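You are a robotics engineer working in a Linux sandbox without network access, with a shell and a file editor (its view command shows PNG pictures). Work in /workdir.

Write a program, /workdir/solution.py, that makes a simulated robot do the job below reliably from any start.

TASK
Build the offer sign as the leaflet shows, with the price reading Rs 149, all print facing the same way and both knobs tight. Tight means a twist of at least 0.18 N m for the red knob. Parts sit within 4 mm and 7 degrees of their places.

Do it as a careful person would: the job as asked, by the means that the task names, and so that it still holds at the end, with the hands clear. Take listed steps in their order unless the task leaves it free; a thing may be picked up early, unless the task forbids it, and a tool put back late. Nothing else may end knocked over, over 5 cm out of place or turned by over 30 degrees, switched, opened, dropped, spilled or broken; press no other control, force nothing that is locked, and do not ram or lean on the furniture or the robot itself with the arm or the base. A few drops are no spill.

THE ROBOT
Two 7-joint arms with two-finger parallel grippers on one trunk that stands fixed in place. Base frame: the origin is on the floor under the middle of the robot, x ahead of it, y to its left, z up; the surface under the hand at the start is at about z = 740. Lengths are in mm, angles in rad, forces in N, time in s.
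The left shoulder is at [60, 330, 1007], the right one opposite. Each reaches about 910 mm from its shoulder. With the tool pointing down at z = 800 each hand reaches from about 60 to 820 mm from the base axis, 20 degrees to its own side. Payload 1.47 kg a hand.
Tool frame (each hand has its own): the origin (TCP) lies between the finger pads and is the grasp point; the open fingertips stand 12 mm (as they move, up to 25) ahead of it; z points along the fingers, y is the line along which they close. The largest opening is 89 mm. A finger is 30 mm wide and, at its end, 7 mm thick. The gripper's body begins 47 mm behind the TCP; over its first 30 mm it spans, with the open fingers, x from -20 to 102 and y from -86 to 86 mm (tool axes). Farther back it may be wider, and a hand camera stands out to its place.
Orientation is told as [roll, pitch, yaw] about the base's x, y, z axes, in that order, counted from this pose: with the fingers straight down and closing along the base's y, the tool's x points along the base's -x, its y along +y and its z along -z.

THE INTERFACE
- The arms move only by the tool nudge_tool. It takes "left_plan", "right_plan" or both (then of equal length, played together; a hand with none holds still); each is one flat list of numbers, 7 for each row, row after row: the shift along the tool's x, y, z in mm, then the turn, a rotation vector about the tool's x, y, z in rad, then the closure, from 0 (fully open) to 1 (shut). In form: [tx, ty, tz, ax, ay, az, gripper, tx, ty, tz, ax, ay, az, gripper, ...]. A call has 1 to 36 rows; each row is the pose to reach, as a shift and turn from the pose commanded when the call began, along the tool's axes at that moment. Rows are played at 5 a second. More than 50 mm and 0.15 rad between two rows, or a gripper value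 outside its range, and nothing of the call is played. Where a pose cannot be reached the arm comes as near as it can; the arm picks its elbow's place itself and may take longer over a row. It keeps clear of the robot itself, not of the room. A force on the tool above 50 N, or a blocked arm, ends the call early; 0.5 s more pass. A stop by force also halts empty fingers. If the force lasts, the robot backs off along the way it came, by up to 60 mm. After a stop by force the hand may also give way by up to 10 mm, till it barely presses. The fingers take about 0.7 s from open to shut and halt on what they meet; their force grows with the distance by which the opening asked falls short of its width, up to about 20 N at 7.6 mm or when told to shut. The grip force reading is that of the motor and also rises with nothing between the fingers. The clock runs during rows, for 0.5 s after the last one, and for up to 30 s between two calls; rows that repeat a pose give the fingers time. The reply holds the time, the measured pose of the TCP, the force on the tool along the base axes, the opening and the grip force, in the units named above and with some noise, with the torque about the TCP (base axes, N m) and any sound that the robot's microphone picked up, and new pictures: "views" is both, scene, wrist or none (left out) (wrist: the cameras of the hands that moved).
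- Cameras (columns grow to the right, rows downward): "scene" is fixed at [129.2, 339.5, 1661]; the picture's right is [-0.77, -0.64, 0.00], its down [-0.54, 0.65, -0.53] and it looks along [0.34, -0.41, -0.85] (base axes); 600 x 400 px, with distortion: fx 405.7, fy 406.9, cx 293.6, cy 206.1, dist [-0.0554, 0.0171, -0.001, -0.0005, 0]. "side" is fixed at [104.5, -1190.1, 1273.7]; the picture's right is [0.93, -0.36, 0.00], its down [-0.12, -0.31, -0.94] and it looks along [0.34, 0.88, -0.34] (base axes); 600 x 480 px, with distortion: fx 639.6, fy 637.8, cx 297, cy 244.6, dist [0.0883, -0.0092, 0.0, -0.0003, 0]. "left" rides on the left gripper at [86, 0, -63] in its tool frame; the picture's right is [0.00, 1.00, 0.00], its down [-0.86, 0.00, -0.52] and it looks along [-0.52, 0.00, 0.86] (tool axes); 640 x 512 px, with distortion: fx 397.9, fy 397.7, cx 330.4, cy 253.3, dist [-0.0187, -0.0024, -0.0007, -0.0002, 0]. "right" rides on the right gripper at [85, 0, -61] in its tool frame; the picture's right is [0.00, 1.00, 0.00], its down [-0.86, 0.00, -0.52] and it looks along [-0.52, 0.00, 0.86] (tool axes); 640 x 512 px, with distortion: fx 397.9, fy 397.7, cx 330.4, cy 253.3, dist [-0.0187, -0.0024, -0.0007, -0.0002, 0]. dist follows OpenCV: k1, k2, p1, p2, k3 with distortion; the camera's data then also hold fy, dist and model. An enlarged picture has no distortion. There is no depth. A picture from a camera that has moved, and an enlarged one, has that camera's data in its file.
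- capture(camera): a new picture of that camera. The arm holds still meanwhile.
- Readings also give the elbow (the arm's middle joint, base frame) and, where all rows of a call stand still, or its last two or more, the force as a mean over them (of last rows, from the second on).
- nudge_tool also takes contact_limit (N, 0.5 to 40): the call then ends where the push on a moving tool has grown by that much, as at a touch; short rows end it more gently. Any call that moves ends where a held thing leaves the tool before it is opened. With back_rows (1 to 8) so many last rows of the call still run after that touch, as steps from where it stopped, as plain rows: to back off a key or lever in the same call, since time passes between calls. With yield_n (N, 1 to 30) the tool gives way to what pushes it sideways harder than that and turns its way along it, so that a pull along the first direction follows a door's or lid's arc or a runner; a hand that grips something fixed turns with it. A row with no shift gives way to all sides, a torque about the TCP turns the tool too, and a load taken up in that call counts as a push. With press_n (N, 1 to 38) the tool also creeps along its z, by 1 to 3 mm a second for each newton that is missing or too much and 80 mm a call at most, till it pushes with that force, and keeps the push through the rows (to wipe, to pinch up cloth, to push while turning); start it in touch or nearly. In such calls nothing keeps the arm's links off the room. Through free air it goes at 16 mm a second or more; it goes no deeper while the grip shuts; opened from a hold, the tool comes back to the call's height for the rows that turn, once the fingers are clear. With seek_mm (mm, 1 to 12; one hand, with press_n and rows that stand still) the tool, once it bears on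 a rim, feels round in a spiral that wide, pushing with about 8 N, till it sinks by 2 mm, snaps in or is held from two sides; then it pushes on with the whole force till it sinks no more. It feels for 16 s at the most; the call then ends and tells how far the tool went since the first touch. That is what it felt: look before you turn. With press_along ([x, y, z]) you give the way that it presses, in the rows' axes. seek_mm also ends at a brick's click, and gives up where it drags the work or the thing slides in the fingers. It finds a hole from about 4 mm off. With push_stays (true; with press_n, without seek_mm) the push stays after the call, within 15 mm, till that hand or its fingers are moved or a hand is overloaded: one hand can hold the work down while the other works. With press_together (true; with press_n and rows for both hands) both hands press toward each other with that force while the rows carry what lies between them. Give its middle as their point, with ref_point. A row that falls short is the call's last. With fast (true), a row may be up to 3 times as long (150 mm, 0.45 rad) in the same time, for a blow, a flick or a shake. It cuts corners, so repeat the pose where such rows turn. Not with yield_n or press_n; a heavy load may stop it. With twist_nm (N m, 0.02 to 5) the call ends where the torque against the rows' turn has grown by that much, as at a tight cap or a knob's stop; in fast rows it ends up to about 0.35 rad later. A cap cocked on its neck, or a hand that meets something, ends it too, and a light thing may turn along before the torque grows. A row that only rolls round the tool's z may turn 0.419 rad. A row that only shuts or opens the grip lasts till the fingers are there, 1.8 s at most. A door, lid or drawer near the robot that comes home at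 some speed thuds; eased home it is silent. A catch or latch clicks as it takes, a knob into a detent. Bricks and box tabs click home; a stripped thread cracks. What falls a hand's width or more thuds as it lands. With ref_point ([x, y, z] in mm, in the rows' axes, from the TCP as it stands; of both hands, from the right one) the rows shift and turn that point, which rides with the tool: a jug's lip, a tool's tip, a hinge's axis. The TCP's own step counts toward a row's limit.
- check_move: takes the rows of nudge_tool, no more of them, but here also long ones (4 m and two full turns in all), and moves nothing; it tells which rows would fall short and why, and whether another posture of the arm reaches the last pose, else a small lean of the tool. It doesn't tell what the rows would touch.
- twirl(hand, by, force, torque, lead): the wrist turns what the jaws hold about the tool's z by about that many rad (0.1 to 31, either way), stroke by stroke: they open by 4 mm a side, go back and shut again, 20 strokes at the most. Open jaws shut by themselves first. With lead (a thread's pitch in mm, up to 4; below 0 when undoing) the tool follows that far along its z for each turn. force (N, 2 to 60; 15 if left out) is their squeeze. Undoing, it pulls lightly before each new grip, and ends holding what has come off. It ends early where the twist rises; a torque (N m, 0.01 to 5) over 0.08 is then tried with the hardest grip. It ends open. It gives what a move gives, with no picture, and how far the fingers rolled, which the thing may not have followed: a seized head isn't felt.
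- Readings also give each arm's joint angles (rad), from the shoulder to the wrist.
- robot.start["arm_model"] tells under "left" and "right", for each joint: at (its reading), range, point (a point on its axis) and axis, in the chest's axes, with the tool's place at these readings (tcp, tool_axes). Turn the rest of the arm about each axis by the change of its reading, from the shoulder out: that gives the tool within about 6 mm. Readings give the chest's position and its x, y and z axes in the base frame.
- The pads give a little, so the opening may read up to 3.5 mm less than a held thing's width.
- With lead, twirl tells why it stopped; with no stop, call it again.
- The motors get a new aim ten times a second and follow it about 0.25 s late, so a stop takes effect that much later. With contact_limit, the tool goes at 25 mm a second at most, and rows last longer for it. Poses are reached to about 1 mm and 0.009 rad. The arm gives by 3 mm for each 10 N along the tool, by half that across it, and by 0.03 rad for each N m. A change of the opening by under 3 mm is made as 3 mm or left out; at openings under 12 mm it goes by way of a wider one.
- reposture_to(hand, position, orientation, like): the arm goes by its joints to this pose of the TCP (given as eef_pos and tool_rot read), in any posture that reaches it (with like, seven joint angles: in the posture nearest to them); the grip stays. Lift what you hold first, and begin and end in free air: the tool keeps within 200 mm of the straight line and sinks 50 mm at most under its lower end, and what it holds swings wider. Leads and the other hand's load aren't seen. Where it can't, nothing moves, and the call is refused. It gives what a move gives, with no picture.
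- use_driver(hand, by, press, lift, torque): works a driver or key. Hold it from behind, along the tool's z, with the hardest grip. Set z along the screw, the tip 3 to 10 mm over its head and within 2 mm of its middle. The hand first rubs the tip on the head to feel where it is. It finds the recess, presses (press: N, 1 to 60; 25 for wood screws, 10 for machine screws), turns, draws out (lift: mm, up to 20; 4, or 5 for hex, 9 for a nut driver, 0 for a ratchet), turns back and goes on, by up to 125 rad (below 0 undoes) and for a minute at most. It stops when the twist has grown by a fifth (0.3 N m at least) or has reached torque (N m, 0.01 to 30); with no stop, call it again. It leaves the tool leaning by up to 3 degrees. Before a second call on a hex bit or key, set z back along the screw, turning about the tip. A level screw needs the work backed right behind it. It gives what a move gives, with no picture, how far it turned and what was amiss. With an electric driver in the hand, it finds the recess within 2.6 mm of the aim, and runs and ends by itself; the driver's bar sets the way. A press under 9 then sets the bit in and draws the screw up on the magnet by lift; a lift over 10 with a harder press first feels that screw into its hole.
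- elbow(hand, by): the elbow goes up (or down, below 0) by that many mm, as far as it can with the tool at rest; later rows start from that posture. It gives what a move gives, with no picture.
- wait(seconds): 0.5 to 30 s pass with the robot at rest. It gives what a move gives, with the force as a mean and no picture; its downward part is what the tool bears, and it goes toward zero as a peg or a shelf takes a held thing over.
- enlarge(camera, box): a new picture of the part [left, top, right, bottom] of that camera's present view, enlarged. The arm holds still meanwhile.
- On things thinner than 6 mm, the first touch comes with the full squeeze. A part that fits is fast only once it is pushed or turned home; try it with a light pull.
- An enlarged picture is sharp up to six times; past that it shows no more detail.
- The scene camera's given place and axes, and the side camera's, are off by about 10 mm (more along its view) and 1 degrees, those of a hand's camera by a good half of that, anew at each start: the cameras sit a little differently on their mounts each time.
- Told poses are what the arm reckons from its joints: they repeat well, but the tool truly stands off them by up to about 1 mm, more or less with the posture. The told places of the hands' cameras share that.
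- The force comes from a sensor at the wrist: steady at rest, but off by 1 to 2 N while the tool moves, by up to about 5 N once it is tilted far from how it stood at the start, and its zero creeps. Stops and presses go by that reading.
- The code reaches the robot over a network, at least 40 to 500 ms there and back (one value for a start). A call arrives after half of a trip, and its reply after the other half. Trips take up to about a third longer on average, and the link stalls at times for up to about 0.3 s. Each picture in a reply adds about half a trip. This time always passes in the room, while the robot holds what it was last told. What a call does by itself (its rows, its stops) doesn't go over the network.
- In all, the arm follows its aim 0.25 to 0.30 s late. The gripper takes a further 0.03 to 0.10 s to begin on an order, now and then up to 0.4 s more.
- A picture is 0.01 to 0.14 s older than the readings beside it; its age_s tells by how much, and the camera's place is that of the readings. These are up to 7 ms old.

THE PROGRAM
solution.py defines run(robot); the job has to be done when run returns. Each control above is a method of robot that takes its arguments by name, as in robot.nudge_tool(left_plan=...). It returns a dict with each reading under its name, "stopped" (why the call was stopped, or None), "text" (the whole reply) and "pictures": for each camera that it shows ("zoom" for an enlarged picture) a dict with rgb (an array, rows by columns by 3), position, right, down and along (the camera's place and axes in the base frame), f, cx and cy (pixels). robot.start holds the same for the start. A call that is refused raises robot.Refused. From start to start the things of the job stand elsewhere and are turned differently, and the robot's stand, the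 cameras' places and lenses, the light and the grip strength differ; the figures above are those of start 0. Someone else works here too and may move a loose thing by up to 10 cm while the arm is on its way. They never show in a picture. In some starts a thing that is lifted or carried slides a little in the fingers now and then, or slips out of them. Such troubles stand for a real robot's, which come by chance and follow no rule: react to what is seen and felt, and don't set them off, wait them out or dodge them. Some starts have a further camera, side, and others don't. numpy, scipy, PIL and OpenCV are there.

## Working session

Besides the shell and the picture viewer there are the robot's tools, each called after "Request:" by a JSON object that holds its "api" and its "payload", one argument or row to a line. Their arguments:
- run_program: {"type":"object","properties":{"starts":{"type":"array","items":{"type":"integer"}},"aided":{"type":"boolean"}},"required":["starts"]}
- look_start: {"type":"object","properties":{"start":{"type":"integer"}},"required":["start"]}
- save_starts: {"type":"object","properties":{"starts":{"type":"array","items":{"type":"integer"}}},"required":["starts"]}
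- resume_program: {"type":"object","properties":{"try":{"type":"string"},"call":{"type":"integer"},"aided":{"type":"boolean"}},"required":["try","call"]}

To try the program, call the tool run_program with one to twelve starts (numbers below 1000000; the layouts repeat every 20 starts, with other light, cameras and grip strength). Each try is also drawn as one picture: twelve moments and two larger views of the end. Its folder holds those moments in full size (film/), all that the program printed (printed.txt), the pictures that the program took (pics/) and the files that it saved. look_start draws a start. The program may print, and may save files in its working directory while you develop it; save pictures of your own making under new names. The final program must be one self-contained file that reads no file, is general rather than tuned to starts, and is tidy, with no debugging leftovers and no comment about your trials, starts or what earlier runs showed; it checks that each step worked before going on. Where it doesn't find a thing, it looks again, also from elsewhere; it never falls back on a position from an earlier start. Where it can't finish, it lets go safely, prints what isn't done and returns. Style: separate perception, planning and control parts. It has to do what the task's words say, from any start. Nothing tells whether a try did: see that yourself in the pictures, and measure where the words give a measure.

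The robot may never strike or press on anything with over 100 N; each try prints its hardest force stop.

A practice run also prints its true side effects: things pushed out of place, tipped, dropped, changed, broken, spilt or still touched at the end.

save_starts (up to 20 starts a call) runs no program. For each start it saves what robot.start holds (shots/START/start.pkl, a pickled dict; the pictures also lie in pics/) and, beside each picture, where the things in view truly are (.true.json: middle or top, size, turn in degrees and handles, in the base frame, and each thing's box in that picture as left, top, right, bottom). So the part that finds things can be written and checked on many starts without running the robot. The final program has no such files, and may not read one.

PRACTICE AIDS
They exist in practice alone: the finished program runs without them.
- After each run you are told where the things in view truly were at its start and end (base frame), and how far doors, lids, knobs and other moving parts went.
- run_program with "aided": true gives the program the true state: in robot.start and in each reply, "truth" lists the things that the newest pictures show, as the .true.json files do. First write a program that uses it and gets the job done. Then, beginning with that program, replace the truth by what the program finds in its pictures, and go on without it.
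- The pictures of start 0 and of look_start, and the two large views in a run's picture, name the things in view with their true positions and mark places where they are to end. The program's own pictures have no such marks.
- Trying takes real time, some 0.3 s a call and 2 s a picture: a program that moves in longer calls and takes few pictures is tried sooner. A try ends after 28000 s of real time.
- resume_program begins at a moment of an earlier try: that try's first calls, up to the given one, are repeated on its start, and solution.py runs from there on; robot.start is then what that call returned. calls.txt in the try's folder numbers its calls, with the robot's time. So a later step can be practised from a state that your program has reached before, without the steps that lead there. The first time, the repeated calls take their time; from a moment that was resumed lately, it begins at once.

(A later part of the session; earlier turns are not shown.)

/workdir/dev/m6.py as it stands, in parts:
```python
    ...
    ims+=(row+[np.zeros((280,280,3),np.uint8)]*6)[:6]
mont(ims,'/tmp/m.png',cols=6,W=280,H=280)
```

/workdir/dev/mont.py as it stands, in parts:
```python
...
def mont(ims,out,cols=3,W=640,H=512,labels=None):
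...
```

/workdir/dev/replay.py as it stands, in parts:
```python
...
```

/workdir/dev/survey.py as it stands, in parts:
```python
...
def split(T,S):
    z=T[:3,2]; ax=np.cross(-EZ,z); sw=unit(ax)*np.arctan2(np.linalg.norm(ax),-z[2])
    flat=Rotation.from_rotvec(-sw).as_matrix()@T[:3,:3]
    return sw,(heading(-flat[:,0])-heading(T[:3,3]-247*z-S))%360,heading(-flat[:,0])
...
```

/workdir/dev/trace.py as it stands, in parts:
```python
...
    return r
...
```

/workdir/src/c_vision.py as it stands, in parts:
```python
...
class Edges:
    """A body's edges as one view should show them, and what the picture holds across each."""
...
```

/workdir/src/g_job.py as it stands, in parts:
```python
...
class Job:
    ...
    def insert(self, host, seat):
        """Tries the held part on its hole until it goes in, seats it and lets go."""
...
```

```bash
cd /workdir; cat dev/trace.py dev/replay.py dev/data.py dev/mont.py build.py; cat runs/020_start0/trace.txt | cut -c1-220
```

```text
import pickle as _pk, time as _tm, traceback as _tb, os as _os
np.set_printoptions(suppress=True,linewidth=200)
_LOG=[]; _TR=[]; _ST={'clock':0,'pics':0,'depth':0}
def _t(*a):
    _TR.append('%5.0f #%d p%d '%(_ST['clock'],len(_LOG),_ST['pics'])+' '*_ST['depth']+' '.join(str(x) for x in a))
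def _f(x):
    if isinstance(x,Body): return '%s@%s y%d l%d'%(x.kind,np.round(x.middle,1).tolist(),heading(x.pose[:3,0]),lean(x.pose))
    if isinstance(x,Grasp): return 'G(%s a%s w%.0f)'%(np.round(x.tool[:3,3]).astype(int).tolist(),np.round(x.tool[:3,2],1).tolist(),x.width)
    if isinstance(x,Arm): return x.hand
    if isinstance(x,View): return 'view'
    if isinstance(x,np.ndarray): return str(np.round(x[:3,3] if x.shape==(4,4) else x,2).tolist())
    if isinstance(x,(list,tuple)): return '['+','.join(_f(y) for y in x[:12])+']'
    if isinstance(x,float): return '%.1f'%x
    return str(x)
def _wrap(cls,name,after=None,before=True):
    fn=getattr(cls,name)
    def w(self,*a,**k):
        if before: _t(name,*map(_f,a))
        _ST['depth']+=1
        try: r=fn(self,*a,**k)
        except (Setback,Unfinished) as e:
            if not getattr(e,'told',0): _t('!!',type(e).__name__,e); e.told=1; print('%.0fs'%_ST['clock'],name,'!!',e)
            raise
        finally: _ST['depth']-=1
        if after: _t('=',name,after(self,r,*a))
        return r
    setattr(cls,name,w)
for _n in ('survey','draw_foot_near','find_sign','search','read','lose','pick','set_down','rearrange','insert','confirm','tighten','recover','install','park'):
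    if hasattr(Job,_n): _wrap(Job,_n)
_wrap(Scene,'take_stock',lambda s,r,*a:' | '.join(_f(b)+' s%.2f'%b.support for b in s.loose),False)
_wrap(Scene,'study',lambda s,r,*a:_f(a[0])+' '+str(r),False)
_wrap(Arm,'wrench',lambda s,r:_f(r)+' at '+_f(s.tool)+' w%.1f'%s.opening,False)
_wrap(Arm,'set_fingers',lambda s,r,o:'%.0f -> %.1f %sN'%(o,s.reading('gripper_width'),s.reading('gripper_force')),False)
_wrap(Arm,'unwind')
_follow=follow; _FITS=[]
def follow(body,views,others,frame,*a,**k):
    r=_follow(body,views,others,frame,*a,**k); d=difference(inverse(frame)@r.pose@inverse(body.pose)@frame,np.eye(4))
    _t('follow',body.kind,'s%.2f c%.2f'%(r.support,r.colour),np.round(r.shares,2),np.round(r.counts).astype(int),'d',np.round(d[:3],1),np.round(np.degrees(d[3:]),1))
    if _os.environ.get('REPLAY'): _FITS.append((len(_LOG),Body(body.kind,body.pose,body.shape),r,views,body,[Body(o.kind,o.pose,o.shape) for o in others if o is not body]))
    return r
_calibrate=calibrate
def calibrate(camera,sightings):
    r=_calibrate(camera,sightings); _t('calibrate',len(sightings),_f(r),np.round(difference(camera.error,np.eye(4))*[1,1,1,1e3,1e3,1e3],1)); return r
_plan_drag=plan_drag
def plan_drag(*a):
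    r=_plan_drag(*a); _t('plan_drag',r and (r[0],_f(r[1]),_f(r[2][0]),round(heading(r[2][0][:3,0])),_f(r[2][-1]),round(heading(r[2][-1][:3,0])),len(r[2]))); return r
class _Rec:
    def __init__(s,r): s._r=r; s.start=r.start; s.Refused=r.Refused
    def __getattr__(s,n):
        def c(**k):
            r=getattr(s._r,n)(**k); q={a:b for a,b in r.items() if a!='pictures'}
            q['pictures']={a:{**p,'rgb':cv2.imencode('.png',p['rgb'],[16,1])[1] if not _os.environ.get('REPLAY') else None} for a,p in (r.get('pictures') or {}).items()}
            _ST['pics']+=len(q['pictures']); _LOG.append((n,k,q)); _ST['clock']=r.get('clock',_ST['clock'])
            std=('clock','left_','right_','chest','text','pictures','truth','left joints','right joints')
            ex=[l for l in r['text'].split('\n') if l.strip() and not l.startswith(std)]
            if n!='capture' and (ex or r.get('stopped')): _t('>>',n,{a:b for a,b in k.items() if 'plan' not in a},' / '.join(ex)[:260])
            return r
        return c
_run=run
def run(robot):
    t0=_tm.process_time()
    try: _run(_Rec(robot))
    except Exception:
        _t(_tb.format_exc()); print(_tb.format_exc()[-700:])
    finally:
        print('sim %.0fs cpu %.0fs calls %d'%(_ST['clock'],_tm.process_time()-t0,len(_LOG)))
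        if not _os.environ.get('REPLAY'):
            _pk.dump((dict(robot.start),_LOG),open('rec.pkl','wb')); open('trace.txt','w').write('\n'.join(_TR)+'\n')
"""replay(run_dir, upto): runs the current src against recorded replies; returns the namespace."""
import os,sys,pickle,glob,re,cv2,numpy as np
os.environ['REPLAY']='1'
class End(BaseException): pass
def load_ns():
    text='\n\n'.join(re.sub(r'^from [a-z]_\w+ import \*\n+','',open(f).read()) for f in sorted(glob.glob('/workdir/src/[a-z]_*.py')))
    open('/tmp/sol_replay.py','w').write(text+'\n\nexec(open("/workdir/dev/trace.py").read())\n')
    sys.path.insert(0,'/tmp'); sys.modules.pop('sol_replay',None); import sol_replay; return sol_replay
def replay(d,upto=10**9,S=None):
    if not os.path.isdir(d): d=sorted(glob.glob('/workdir/runs/*'+d))[-1]
    start,log=pickle.load(open(d+'/rec.pkl','rb')); S=S or load_ns()
    class R:
        class Refused(Exception): pass
        i=0
        def __getattr__(s,n):
            def c(**k):
                if s.i>=min(upto,len(log)): raise End
                m,_,q=log[s.i]; s.i+=1
                if m!=n: print('diverged at',s.i,m,n); raise End
                return {**q,'pictures':{a:{**p,'rgb':cv2.imdecode(p['rgb'],1)} for a,p in q['pictures'].items()}}
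            return c
    r=R(); r.start=start; S.job=S.Job(S._Rec(r))
    try: S.job.build()
    except End: pass
    except S.Unfinished as e: print('unfinished',e)
    return S
import sys,glob,pickle,json
sys.path.insert(0,'/workdir/src'); sys.path.insert(0,'/workdir/dev')
import numpy as np
SETS={int(d.split('start')[1]):d for d in sorted(glob.glob('/workdir/runs/01[89]_start*'))}
def load(s): return pickle.load(open(SETS[s]+'/log.pkl','rb'))
def truth(s):
    T={}
    for f in glob.glob(f'/workdir/shots/{s%20}/pics/*.true.json'):
        for t in json.load(open(f))['things']: T[(t['name'],tuple(t['centre']))]=t
    return list(T.values())
from d_find import *
import time
np.set_printoptions(suppress=True,linewidth=170)
def views(s,cal=True):
    L=load(s); C={h:Camera() for h in ('left','right')}
    V={h:[View(e['pic'],C[h],e['tool'],e['w']) for e in L if e['hand']==h] for h in C}
    for h in C: C[h].table_colour=table_colour(V[h][:3])
    if cal:
        E=pickle.load(open('/workdir/dev/cal.pkl','rb'))
        for h in C: C[h].error=E[s,h][0]
    return C,V
def draw(view,bodies,others=(),gamma=0.8):
    im=(255*(view.image/255.)**gamma).astype(np.uint8)
    for b in bodies:
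        e=Edges(view,b,b.pose,others,2)
        for p,r in zip(e.pixels,e.rim): im[int(round(p[1])),int(round(p[0]))]=(0,255,255) if r else (255,0,255)
    return im
import sys,pickle,numpy as np
from PIL import Image,ImageDraw
def mont(ims,out,cols=3,W=640,H=512,labels=None):
    rows=(len(ims)+cols-1)//cols
    M=Image.new('RGB',(W*cols,H*rows))
    for i,im in enumerate(ims):
        if not isinstance(im,Image.Image): im=Image.fromarray(np.ascontiguousarray(im))
        im=im.copy(); im.thumbnail((W,H))
        if labels: ImageDraw.Draw(im).text((3,3),str(labels[i]),fill=(255,255,0))
        M.paste(im,((i%cols)*W,(i//cols)*H))
    M.save(out)
def pic(e): return list(e[2]['pictures'].values())[0]
if __name__=='__main__':
    L=pickle.load(open(sys.argv[1],'rb')); tags=sys.argv[2].split(',')
    idx=[i for i,e in enumerate(L) if e[0] in tags]
    rot=len(sys.argv)>4
    mont([pic(L[i])['rgb'][::-1,::-1] if rot else pic(L[i])['rgb'] for i in idx],sys.argv[3],labels=idx)
"""python build.py [dev]: joins src/*.py into solution.py (dev: with the tracing footer)."""
import sys,glob,re
parts=[re.sub(r'^from [a-z]_\w+ import \*\n+','',open(f).read()) for f in sorted(glob.glob('/workdir/src/[a-z]_*.py'))]
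text='\n\n'.join(parts)
if 'dev' in sys.argv: text+='\n\nexec(open("/workdir/dev/trace.py").read())\n'
open('/workdir/solution.py','w').write(text)
print(len(text.split('\n')),'lines')
    0 #0 p0 survey
    1 #1 p0  >> elbow {'hand': 'left', 'by': 150} left hand out of reach, approached as far as the arm can: row 1
    2 #2 p0  >> elbow {'hand': 'right', 'by': 150} right hand out of reach, approached as far as the arm can: row 1
    2 #2 p0  park right
   18 #10 p3  park left
   56 #26 p9  calibrate 4 [438.09, -47.81, 740.0] [ -1.7  -1.8 -16.8  -3.1  -3.1   3.7]
   56 #26 p9  park right
   80 #35 p12  calibrate 4 [440.09, -48.43, 740.0] [-5.4  2.7 -0.4  3.2  0.6 -2. ]
   80 #35 p12  = take_stock price rail@[538.0, 312.9, 761.3] y10 l2 s0.90 | top rail@[437.4, 250.0, 768.0] y2 l0 s0.75 | poster@[570.9, -314.2, 776.8] y-89 l2 s0.76 | block@[424.2, -243.3, 781.6] y90 l0 s0.86 | block@[42
   80 #35 p12 draw_foot_near
   80 #35 p12 install post foot [-100.0,0,12]
   80 #35 p12  pick post@[439.5, 180.2, 823.9] y-2 l0 G([0, 0, 125] a[0.0, 0.0, -1.0] w12)
  102 #38 p13   follow post s0.66 c1.00 [0.72 0.56 0.72 0.71] [ 89 131 105 155] d [0.  0.1 0. ] [-0.  -0.1  0.6]
  108 #41 p13   = set_fingers 0 -> 12.1 20.3N
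  110 #43 p14   follow post s0.64 c1.00 [0.7] [107] d [1.4 0.4 0.8] [-0.1  0.6  0.2]
  110 #43 p14  insert foot@[440.1, -48.4, 757.0] y-147 l0 [-100.0, 0.0, 12.0]
  113 #45 p15   follow post s0.47 c0.62 [0.82] [106] d [ 0.2 -0.2 -0. ] [ 0.4 -0.1 -0. ]
  113 #45 p15   follow foot s0.90 c1.00 [0.94] [224] d [-0.  -0.9 -0.3] [ 0. -0. -0.]
  116 #47 p15   = wrench [0.0, -0.2, -0.8, 0.05, 0.01, 0.02] at [522.9, 7.7, 906.5] w12.1
  119 #49 p15   = wrench [-0.3, 0.1, -0.5, -0.01, -0.04, 0.01] at [523.1, 7.4, 895.6] w12.1
  122 #51 p15   = set_fingers 40 -> 40.0 0.1N
  122 #51 p15  confirm post@[523.7, 6.4, 829.5] y-57 l0
  127 #55 p17   follow foot s0.90 c1.00 [0.96 0.9 ] [155 183] d [ 0.2  0.1 -0.1] [ 0.  -0.1  0. ]
  127 #55 p17   follow post s0.78 c1.00 [0.82 0.8 ] [104 164] d [ 0.1  0.  -0.6] [-0.1  0.  -1. ]
  127 #55 p17 install post foot [100.0,0,12]
  127 #55 p17  pick post@[370.1, 177.5, 823.7] y2 l0 G([0, 0, 125] a[0.0, 0.0, -1.0] w12)
  131 #57 p18   follow post s0.72 c1.00 [0.75 0.7  0.69 0.78] [102 100  68 156] d [-0.1  0.3 -0.3] [0.5 0.2 0.2]
  138 #60 p18   = set_fingers 0 -> 12.1 20.1N
  139 #62 p19   follow post s0.69 c0.82 [0.91] [118] d [ 0.3 -0.5  0.8] [-0.1  0.9 -0.1]
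  139 #62 p19  insert foot@[439.5, -47.9, 757.0] y-147 l0 [100.0, 0.0, 12.0]
  143 #64 p20   follow post s0.72 c0.96 [0.81] [117] d [-1.4 -0.4  0.1] [ 0.1 -0.3  0. ]
  143 #64 p20   follow foot s0.78 c1.00 [0.86] [105] d [-0.5  0.8  0.1] [ 0. -0. -0.]
  146 #66 p20   = wrench [-0.4, -0.2, -0.3, 0.04, -0.06, 0.02] at [354.2, -102.6, 907.0] w12.1
  148 #68 p20   = wrench [-0.3, -0.2, -0.3, 0.02, -0.03, 0.01] at [354.8, -102.5, 896.8] w12.1
  151 #70 p20   = set_fingers 40 -> 40.0 0.1N
  151 #70 p20  confirm post@[356.3, -102.4, 829.5] y-57 l0
  156 #74 p22   follow foot s0.87 c1.00 [0.89 0.89] [175 228] d [ 0.4 -0.3 -0.1] [-0.  -0.1  0.1]
  156 #74 p22   follow post s0.83 c1.00 [0.89 0.84] [109 165] d [ 0.2  0.2 -0.7] [-0.  -0.1 -0.3]
  156 #74 p22 install price rail foot [0,0,66.6]
  156 #74 p22  read price rail@[538.0, 312.9, 761.3] y10 l2
  156 #74 p22   = study price rail@[538.0, 312.9, 761.3] y-169 l2 [None, None]
  163 #77 p23   = study price rail@[538.3, 312.9, 761.4] y-169 l2 ['price rail', None]
  163 #77 p23   = study block@[424.2, -243.3, 781.6] y90 l0 [None, None]
  163 #77 p23   = study block@[425.1, -319.2, 780.6] y90 l0 [None, None]
  163 #77 p23   = study block@[426.0, -390.7, 779.9] y90 l1 [None, None]
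  163 #77 p23   = study block@[501.2, -386.8, 780.7] y91 l0 [None, None]
  163 #77 p23   = study block@[499.6, -243.2, 781.7] y89 l0 [None, None]
  163 #77 p23   = study 5@[500.2, -315.8, 780.5] y-90 l2 ['5', None]
  163 #77 p23  pick price rail@[538.3, 312.9, 761.4] y-169 l2 G([25, 0, 28] a[0.0, 0.0, -1.0] w26)
  170 #79 p24   follow price rail s0.91 c1.00 [0.92 0.97 0.9  0.9 ] [195 193 197 199] d [-0.1 -0.2 -0.3] [-0.2 -0.2 -0.1]
  176 #82 p24   = set_fingers 0 -> 26.0 20.1N
  178 #84 p25   follow price rail s0.72 c1.00 [0.76] [213] d [ 1.6  0.8 -0.1] [ 0.  -0.1 -0.2]
  178 #84 p25  insert foot@[439.9, -48.3, 757.0] y-147 l0 [0.0, 0.0, 66.6]
  182 #86 p26   follow price rail s0.78 c1.00 [0.82] [212] d [-0.7  0.4 -0.1] [ 0.2 -0.2  0.1]
  182 #86 p26   follow foot s0.22 c0.26 [1.] [67] d [0.1 0.5 0. ] [-0.  -0.  -0.2]
  182 #86 p26   find_sign
  194 #91 p28    follow foot s0.74 c1.00 [0.82 0.74] [88 43] d [0.1 0.3 0.1] [ 0.  -0.   0.1]
  194 #91 p28   !! Setback the sign has moved
  194 #91 p28 recover
  196 #92 p28  set_down
  196 #92 p28   !! Unfinished there is no room for the price rail
```

```bash
cd /workdir; cat runs/020_start5/trace.txt | cut -c1-200 | sed -n 1,175p; ls runs/020_start5 runs/020_start5/pics | head -30
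```

```text
    0 #0 p0 survey
    1 #1 p0  >> elbow {'hand': 'left', 'by': 150} left hand out of reach, approached as far as the arm can: row 1
    3 #2 p0  >> elbow {'hand': 'right', 'by': 150} right hand out of reach, approached as far as the arm can: row 1
    3 #2 p0  park right
   20 #10 p3  park left
   62 #26 p9  calibrate 4 [415.63, -34.72, 740.0] [ -1.5  -1.2 -12.3 -17.3   6.7   5.5]
   62 #26 p9  park right
   86 #35 p12  calibrate 4 [417.04, -34.51, 740.0] [ 5.7 -2.2 11.  -7.7 -4.   0.1]
   86 #35 p12  = take_stock price rail@[509.1, 294.1, 763.4] y168 l0 s0.94 | top rail@[448.2, 247.7, 768.5] y167 l0 s0.70 | poster@[597.1, -322.7, 781.2] y-96 l4 s0.80 | block@[451.3, -310.0, 780.9] y
   86 #35 p12 draw_foot_near
   86 #35 p12 install post foot [-100.0,0,12]
   86 #35 p12  pick post@[432.1, 179.5, 827.1] y-14 l0 G([0, 0, 125] a[0.0, 0.0, -1.0] w12)
  108 #37 p13   follow post s0.74 c1.00 [0.91 0.75 0.77 0.69] [ 67 123 100 128] d [ 0.3  0.1 -2.7] [-0.2 -0.2  0.9]
  115 #40 p13   = set_fingers 0 -> 12.0 24.4N
  117 #42 p14   follow post s0.54 c0.74 [0.77] [190] d [0.2 0.3 1. ] [ 0.1 -0.4 -0.1]
  117 #42 p14  insert foot@[417.0, -34.5, 757.0] y86 l0 [-100.0, 0.0, 12.0]
  122 #44 p15   follow post s0.64 c1.00 [0.68] [208] d [-1.  -0.6 -0.3] [ 0.2  0.3 -0.4]
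  122 #44 p15   follow foot s0.82 c1.00 [0.9] [108] d [-0.1  0.3  0. ] [-0. -0.  0.]
  125 #46 p15   = wrench [0.0, 0.0, -0.4, 0.0, 0.0, -0.01] at [409.6, -135.3, 906.1] w12.0
  128 #48 p15   = wrench [0.2, -0.1, -0.5, 0.01, 0.04, 0.0] at [409.5, -135.2, 895.6] w12.0
  131 #50 p15   = set_fingers 40 -> 40.0 0.1N
  131 #50 p15  confirm post@[410.0, -134.3, 829.5] y-93 l0
  137 #54 p17   follow foot s0.89 c1.00 [0.94 0.89] [185 240] d [0.2 0.4 0. ] [-0. -0. -0.]
  137 #54 p17   follow post s0.82 c1.00 [0.9  0.82] [119 159] d [ 0.2  0.5 -0.1] [-0.   0.   0.2]
  137 #54 p17 install post foot [100.0,0,12]
  137 #54 p17  pick post@[364.1, 195.6, 824.1] y73 l0 G([0, 0, 125] a[0.0, 0.0, -1.0] w12)
  141 #56 p18   follow post s0.66 c1.00 [0.64 0.69 0.57 0.72] [122  83  49 147] d [-0.   0.2 -0.2] [ 0.1 -0.   0.8]
  148 #59 p18   = set_fingers 0 -> 12.0 24.6N
  150 #61 p19   follow post s0.74 c1.00 [0.78] [186] d [-0.1 -0.5  0.3] [-0.2  0.  -0. ]
  150 #61 p19  insert foot@[416.3, -34.3, 757.0] y86 l0 [100.0, 0.0, 12.0]
  154 #63 p20   follow post s0.72 c0.94 [0.81] [187] d [-0.4 -0.2  0.6] [ 0.   0.1 -0.1]
  154 #63 p20   follow foot s0.80 c1.00 [0.87] [117] d [-0.3 -0.5  0. ] [-0. -0.  0.]
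  157 #65 p20   = wrench [-0.2, -0.3, -0.3, 0.04, -0.03, -0.01] at [423.1, 65.1, 906.2] w12.0
  160 #67 p20   = wrench [0.1, 0.1, -0.3, -0.02, 0.01, 0.0] at [423.6, 64.8, 896.1] w12.0
  163 #69 p20   = set_fingers 40 -> 40.0 0.1N
  163 #69 p20  confirm post@[423.5, 65.1, 829.5] y86 l0
  169 #73 p22   follow foot s0.90 c1.00 [0.9  0.94] [107 195] d [-0.1 -0.1  0.1] [ 0.  -0.   0.1]
  169 #73 p22   follow post s0.76 c1.00 [0.83 0.76] [117 168] d [-0.4 -0.3  0.1] [-0.  -0.   1.2]
  169 #73 p22 install price rail foot [0,0,66.6]
  169 #73 p22  read price rail@[509.1, 294.1, 763.4] y168 l0
  169 #73 p22   = study price rail@[509.1, 294.1, 763.4] y-11 l0 [None, None]
  173 #75 p23   = study price rail@[509.1, 294.1, 763.4] y168 l0 [None, '']
  173 #75 p23   = study Rs@[451.3, -309.8, 781.0] y-95 l0 ['Rs', None]
  173 #75 p23   = study block@[459.6, -234.9, 781.3] y84 l0 [None, None]
  173 #75 p23   = study block@[443.2, -380.8, 781.2] y84 l0 [None, None]
  173 #75 p23   = study block@[526.3, -314.8, 781.5] y83 l1 [None, None]
  173 #75 p23   = study 4@[495.8, -484.6, 750.3] y158 l89 ['4', None]
  173 #75 p23   = study block@[534.8, -243.8, 781.2] y82 l1 [None, None]
  184 #78 p24   = study price rail@[509.1, 294.1, 763.4] y168 l0 ['price rail', '']
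  184 #78 p24   = study block@[459.6, -234.8, 781.2] y84 l0 [None, None]
  184 #78 p24   = study block@[443.2, -380.8, 781.2] y84 l0 [None, None]
  184 #78 p24   = study block@[526.1, -314.7, 781.5] y83 l1 [None, None]
  184 #78 p24   = study block@[534.9, -243.8, 781.1] y82 l1 [None, None]
  184 #78 p24  pick price rail@[509.1, 294.1, 763.4] y168 l0 G([25, 0, 28] a[0.0, 0.0, -1.0] w26)
  191 #80 p25   follow price rail s0.94 c1.00 [0.95 0.95 0.97 0.93] [259 259 193 180] d [-0.1  0.   0. ] [-0.  -0.1  0. ]
  198 #83 p25   = set_fingers 0 -> 26.0 25.3N
  200 #85 p26   follow price rail s0.81 c1.00 [0.85] [180] d [0.5 0.5 0.3] [-0.4  0.1  0.1]
  200 #85 p26  insert foot@[416.8, -34.8, 757.0] y86 l0 [0.0, 0.0, 66.6]
  206 #88 p27   follow price rail s0.77 c1.00 [0.81] [186] d [-0.8 -0.7 -0.4] [-0.2 -0.1 -0.2]
  206 #88 p27   follow foot s0.79 c1.00 [1.] [37] d [0.4 0.  0. ] [ 0.  -0.  -0.1]
  211 #91 p28   follow price rail s0.81 c1.00 [0.86] [173] d [ 0.4 -0.2 -0. ] [-0.2 -0.   0.1]
  211 #91 p28   follow foot s0.80 c1.00 [1.] [39] d [-0.2  0.1 -0. ] [-0.  0.  0.]
  214 #93 p28   = wrench [-0.1, 0.4, -0.3, -0.04, -0.02, -0.01] at [417.8, -10.3, 920.9] w26.0
  217 #95 p28   = wrench [-0.2, 0.1, -0.3, 0.0, -0.02, -0.01] at [417.9, -10.5, 910.8] w26.0
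  223 #97 p28   = set_fingers 46 -> 45.9 0.1N
  223 #97 p28  confirm price rail@[416.7, -34.6, 814.6] y86 l0
  229 #101 p30   follow foot s0.91 c1.00 [0.99 0.9 ] [138 175] d [-0.2 -0.   0.1] [ 0.  -0.   0.1]
  229 #101 p30   follow price rail s0.97 c1.00 [0.98 0.99] [230 357] d [ 0.1 -0.9  0.8] [-0.  -0.  -0.1]
  229 #101 p30 install Rs price rail [-59.7,0,6]
  229 #101 p30  park left
  234 #102 p30  pick Rs@[451.3, -309.8, 781.0] y-95 l0 G([0, 0, 66] a[0.0, 0.0, -1.0] w20)
  240 #105 p31   follow Rs s0.87 c1.00 [0.93 0.79 0.92 0.97] [91 73 69 49] d [-0.1 -0.3 -0.1] [-0.2  0.6 -0.2]
  247 #108 p31   = set_fingers 0 -> 19.9 24.8N
  249 #110 p32   follow Rs s0.74 c1.00 [0.96] [34] d [0.6 0.3 0.2] [ 0.  -0.6  0.2]
  249 #110 p32  insert price rail@[417.6, -34.8, 814.6] y86 l0 [-59.7, 0.0, 6.0]
  258 #113 p33   follow Rs s0.75 c1.00 [0.97] [34] d [-1.   0.1  3.5] [0.1 0.1 0.1]
  258 #113 p33   follow foot s0.88 c1.00 [1.] [76] d [ 0.   1.1 -0. ] [ 0.   0.  -0.2]
  258 #113 p33   follow price rail s0.94 c1.00 [1.] [151] d [0.4 0.1 0. ] [0.  0.  0.1]
  264 #116 p34   follow Rs s0.69 c1.00 [0.89] [34] d [0.  0.2 0.5] [0.  0.1 0.1]
  264 #116 p34   follow foot s0.89 c1.00 [0.96] [115] d [-0.1 -0.4 -0.1] [0. 0. 0.]
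  264 #116 p34   follow price rail s0.90 c1.00 [0.98] [113] d [0.1 0.  0. ] [-0.  0.  0.]
  267 #118 p34   = wrench [0.1, 0.1, 0.1, -0.02, 0.01, 0.0] at [412.7, -93.3, 899.8] w19.9
  270 #120 p34   = wrench [0.2, 0.1, 0.1, -0.02, 0.02, 0.0] at [413.0, -93.1, 888.9] w19.9
  273 #122 p34   = set_fingers 44 -> 44.0 0.0N
  273 #122 p34  confirm Rs@[412.8, -93.8, 845.7] y86 l0
  278 #126 p36   follow foot s0.93 c1.00 [1.   0.94] [116 169] d [-0.   0.7 -0.1] [ 0.  -0.   0.1]
  278 #126 p36   follow Rs s0.86 c1.00 [0.96 0.94] [49 45] d [-0.4 -1.   0.2] [ 0. -0.  0.]
  278 #126 p36 install 1 price rail [-18.6,0,6]
  278 #126 p36  read block@[443.2, -380.8, 781.2] y84 l0
  278 #126 p36   = study block@[443.2, -381.1, 781.4] y-95 l0 [None, None]
  287 #129 p37   = study 7@[443.2, -381.1, 780.5] y-96 l0 ['7', None]
  287 #129 p37   = study 9@[459.7, -235.3, 781.0] y-95 l0 ['9', None]
  287 #129 p37   = study 5@[526.0, -315.1, 780.9] y-96 l0 ['5', None]
  287 #129 p37   = study 1@[534.1, -243.5, 780.9] y-96 l0 ['1', None]
  287 #129 p37  pick 1@[534.1, -243.5, 780.9] y-96 l0 G([0, 0, 66] a[0.0, 0.0, -1.0] w20)
  292 #131 p38   follow 1 s0.73 c1.00 [0.67 0.7  0.87 0.86] [67 61 60 44] d [-0.2 -0.1 -0.2] [-0.2  0.6 -0.2]
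  299 #134 p38   = set_fingers 0 -> 20.4 24.6N
  300 #136 p39   follow 1 s0.55 c1.00 [0.77] [25] d [-0.7  0.1  0.9] [-0.1  3.   0. ]
  300 #136 p39  insert price rail@[416.2, -34.2, 814.7] y86 l0 [-18.6, 0.0, 6.0]
  310 #139 p40   follow 1 s0.46 c1.00 [0.65] [24] d [-1.   0.3 -0.8] [-0.2  0.2  0.1]
  310 #139 p40   follow foot s0.90 c1.00 [1.] [93] d [ 0.  -0.3 -0. ] [ 0.   0.  -0.1]
  310 #139 p40   follow price rail s0.92 c1.00 [0.98] [156] d [-0.2 -0.2  0. ] [ 0. -0.  0.]
  315 #142 p41   follow 1 s0.54 c1.00 [0.76] [24] d [ 0.3 -0.1  0. ] [ 0.3 -0.1 -0.1]
  315 #142 p41   follow foot s0.86 c0.95 [0.97] [137] d [-0.  -0.  -0.1] [ 0. -0. -0.]
  315 #142 p41   follow price rail s0.90 c1.00 [0.99] [105] d [ 0.4 -0.   0. ] [-0.  -0.   0.1]
  319 #144 p41   = wrench [0.1, 0.3, -0.1, -0.04, 0.02, 0.0] at [415.7, -50.9, 894.7] w19.9
  322 #146 p41   = wrench [0.1, 0.2, 0.0, -0.04, 0.01, 0.0] at [415.2, -50.9, 885.2] w19.9
  325 #148 p41   = set_fingers 44 -> 44.0 0.0N
  325 #148 p41  confirm 1@[415.5, -52.6, 845.7] y86 l0
  330 #152 p43   follow foot s0.94 c1.00 [1.   0.95] [146 169] d [-0.1  0.4 -0.2] [ 0. -0.  0.]
  330 #152 p43   follow 1 s0.82 c1.00 [1.   0.85] [40 34] d [-1.3 -0.2  0.1] [-0.  -0.2  0.2]
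  330 #152 p43 install 4 price rail [19.4,0,6]
  330 #152 p43  rearrange 4@[495.8, -484.6, 750.3] y158 l89 price rail@[416.3, -34.1, 814.7] y86 l0 [19.4, 0.0, 6.0]
  330 #152 p43   pick 4@[495.8, -484.6, 750.3] y158 l89 G([-1, -21, 54] a[0.0, 0.7, -0.7] w39)
  336 #154 p44    follow 4 s0.76 c1.00 [1.   0.6  0.62 1.  ] [59 69 59 56] d [-0.2  0.8  0.3] [-0.   0.1 -0.2]
  343 #157 p44    = set_fingers 0 -> 38.1 25.1N
  345 #159 p45    follow 4 s0.69 c1.00 [0.95] [28] d [-0.1  0.4  0.6] [-0.2  0.5  0.1]
  345 #159 p45   set_down price rail@[416.3, -34.1, 814.7] y86 l0 [19.4, 0.0, 6.0]
  352 #162 p46    follow 4 s0.00 c0.00 [0.85] [28] d [ 0.2 -0.2  0.8] [ 0.1 -0.3 -0. ]
  352 #162 p46    !! Setback the 4 doesn't show in the fingers
  352 #162 p46 recover
  354 #163 p46  set_down
  356 #165 p47   follow 4 s0.00 c0.00 [0.85] [28] d [ 0.3 -0.1  0.8] [-0.1 -0.3  0.1]
  356 #165 p47   !! Setback the 4 doesn't show in the fingers
  356 #165 p47 recover
  358 #166 p47  set_down
  359 #168 p48   follow 4 s0.00 c0.00 [0.87] [28] d [ 0.3 -0.2  0.8] [ 0.1 -0.3 -0. ]
  359 #168 p48   !! Setback the 4 doesn't show in the fingers
  359 #168 p48 recover
  361 #169 p48  set_down
  363 #171 p49   follow 4 s0.00 c0.00 [0.89] [28] d [ 0.3 -0.   0.8] [-0.1 -0.2  0.1]
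  363 #171 p49   !! Setback the 4 doesn't show in the fingers
  363 #171 p49 recover
  365 #172 p49  set_down
  367 #174 p50   follow 4 s0.00 c0.00 [0.89] [28] d [ 0.4 -0.1  0.8] [-0.1 -0.1  0. ]
  367 #174 p50   !! Setback the 4 doesn't show in the fingers
  367 #174 p50 recover
  369 #175 p50  set_down
  370 #177 p51   follow 4 s0.00 c0.00 [0.88] [28] d [ 0.2 -0.2  0.7] [ 0.  -0.4  0. ]
  370 #177 p51   !! Setback the 4 doesn't show in the fingers
  370 #177 p51 recover
  372 #178 p51  set_down
  374 #180 p52   follow 4 s0.00 c0.00 [0.85] [28] d [ 0.4 -0.2  0.8] [ 0.1 -0.3 -0. ]
  374 #180 p52   !! Setback the 4 doesn't show in the fingers
  374 #180 p52 recover
  376 #181 p52  set_down
  378 #183 p53   follow 4 s0.00 c0.00 [0.86] [28] d [ 0.1 -0.2  0.9] [ 0.1 -0.3 -0. ]
  378 #183 p53   !! Setback the 4 doesn't show in the fingers
  378 #183 p53 recover
  380 #184 p53  set_down
  381 #186 p54   follow 4 s0.00 c0.00 [0.84] [28] d [ 0.3 -0.2  0.8] [ 0.1 -0.4 -0. ]
  381 #186 p54   !! Setback the 4 doesn't show in the fingers
  381 #186 p54 recover
  383 #187 p54  set_down
  385 #189 p55   follow 4 s0.00 c0.00 [0.78] [28] d [-0.  -0.1  0.9] [ 0.1 -0.3 -0. ]
  385 #189 p55   !! Setback the 4 doesn't show in the fingers
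runs/020_start5:
calls.txt
film
film.png
pics
printed.txt
rec.pkl
solution.py
trace.txt

runs/020_start5/pics:
000_left.json
000_left.png
000_right.json
000_right.png
000_scene.json
000_scene.png
000_side.json
000_side.png
006_left.json
006_left.png
008_left.json
008_left.png
013_left.json
013_left.png
019_right.json
019_right.png
021_right.json
021_right.png
025_right.json
```

```bash
cd /workdir; cat > dev/showfit.py <<'EOF'
"""showfit.py run upto idx...: overlays of follow() fits from a replay; idx are call numbers (kind filter optional)"""
import sys; sys.path.insert(0,'/workdir/dev')
from replay import *
from mont import mont
def draw(S,view,bodies,others=(),gamma=0.8):
    im=(255*(view.image/255.)**gamma).astype(np.uint8)
    for b in bodies:
        e=S.Edges(view,b,b.pose,others,2)
        for p,r in zip(e.pixels,e.rim): im[int(round(p[1])),int(round(p[0]))]=(0,255,255) if r else (255,0,255)
    return im
def show(S,calls,out='/tmp/m.png',cols=2,kind=None,allviews=False):
    ims=[];lab=[]
    for c,prior,r,views,body,others in S._FITS:
        if c in calls and (kind is None or prior.kind==kind):
            for v in (views if allviews else views[-1:]):
                keep=body.pose; body.pose=r.pose
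                ims.append(draw(S,v,[body],others)); body.pose=keep; lab.append('%d %s s%.2f c%.2f'%(c,prior.kind,r.support,r.colour))
    mont(ims,out,cols,labels=lab)
if __name__=='__main__':
    calls=[int(a) for a in sys.argv[2].split(',')]
    S=replay(sys.argv[1],max(calls)); show(S,calls,kind=sys.argv[3] if len(sys.argv)>3 else None,allviews=len(sys.argv)>4)
EOF
export OMP_NUM_THREADS=1; (python dev/showfit.py 020_start0 43,45,84,86 && cp /tmp/m.png /tmp/m0.png; python dev/showfit.py 020_start5 110,113,159,162 && cp /tmp/m.png /tmp/m1.png) 2>&1 | tail
```

```text
352s set_down !! the 4 doesn't show in the fingers
```

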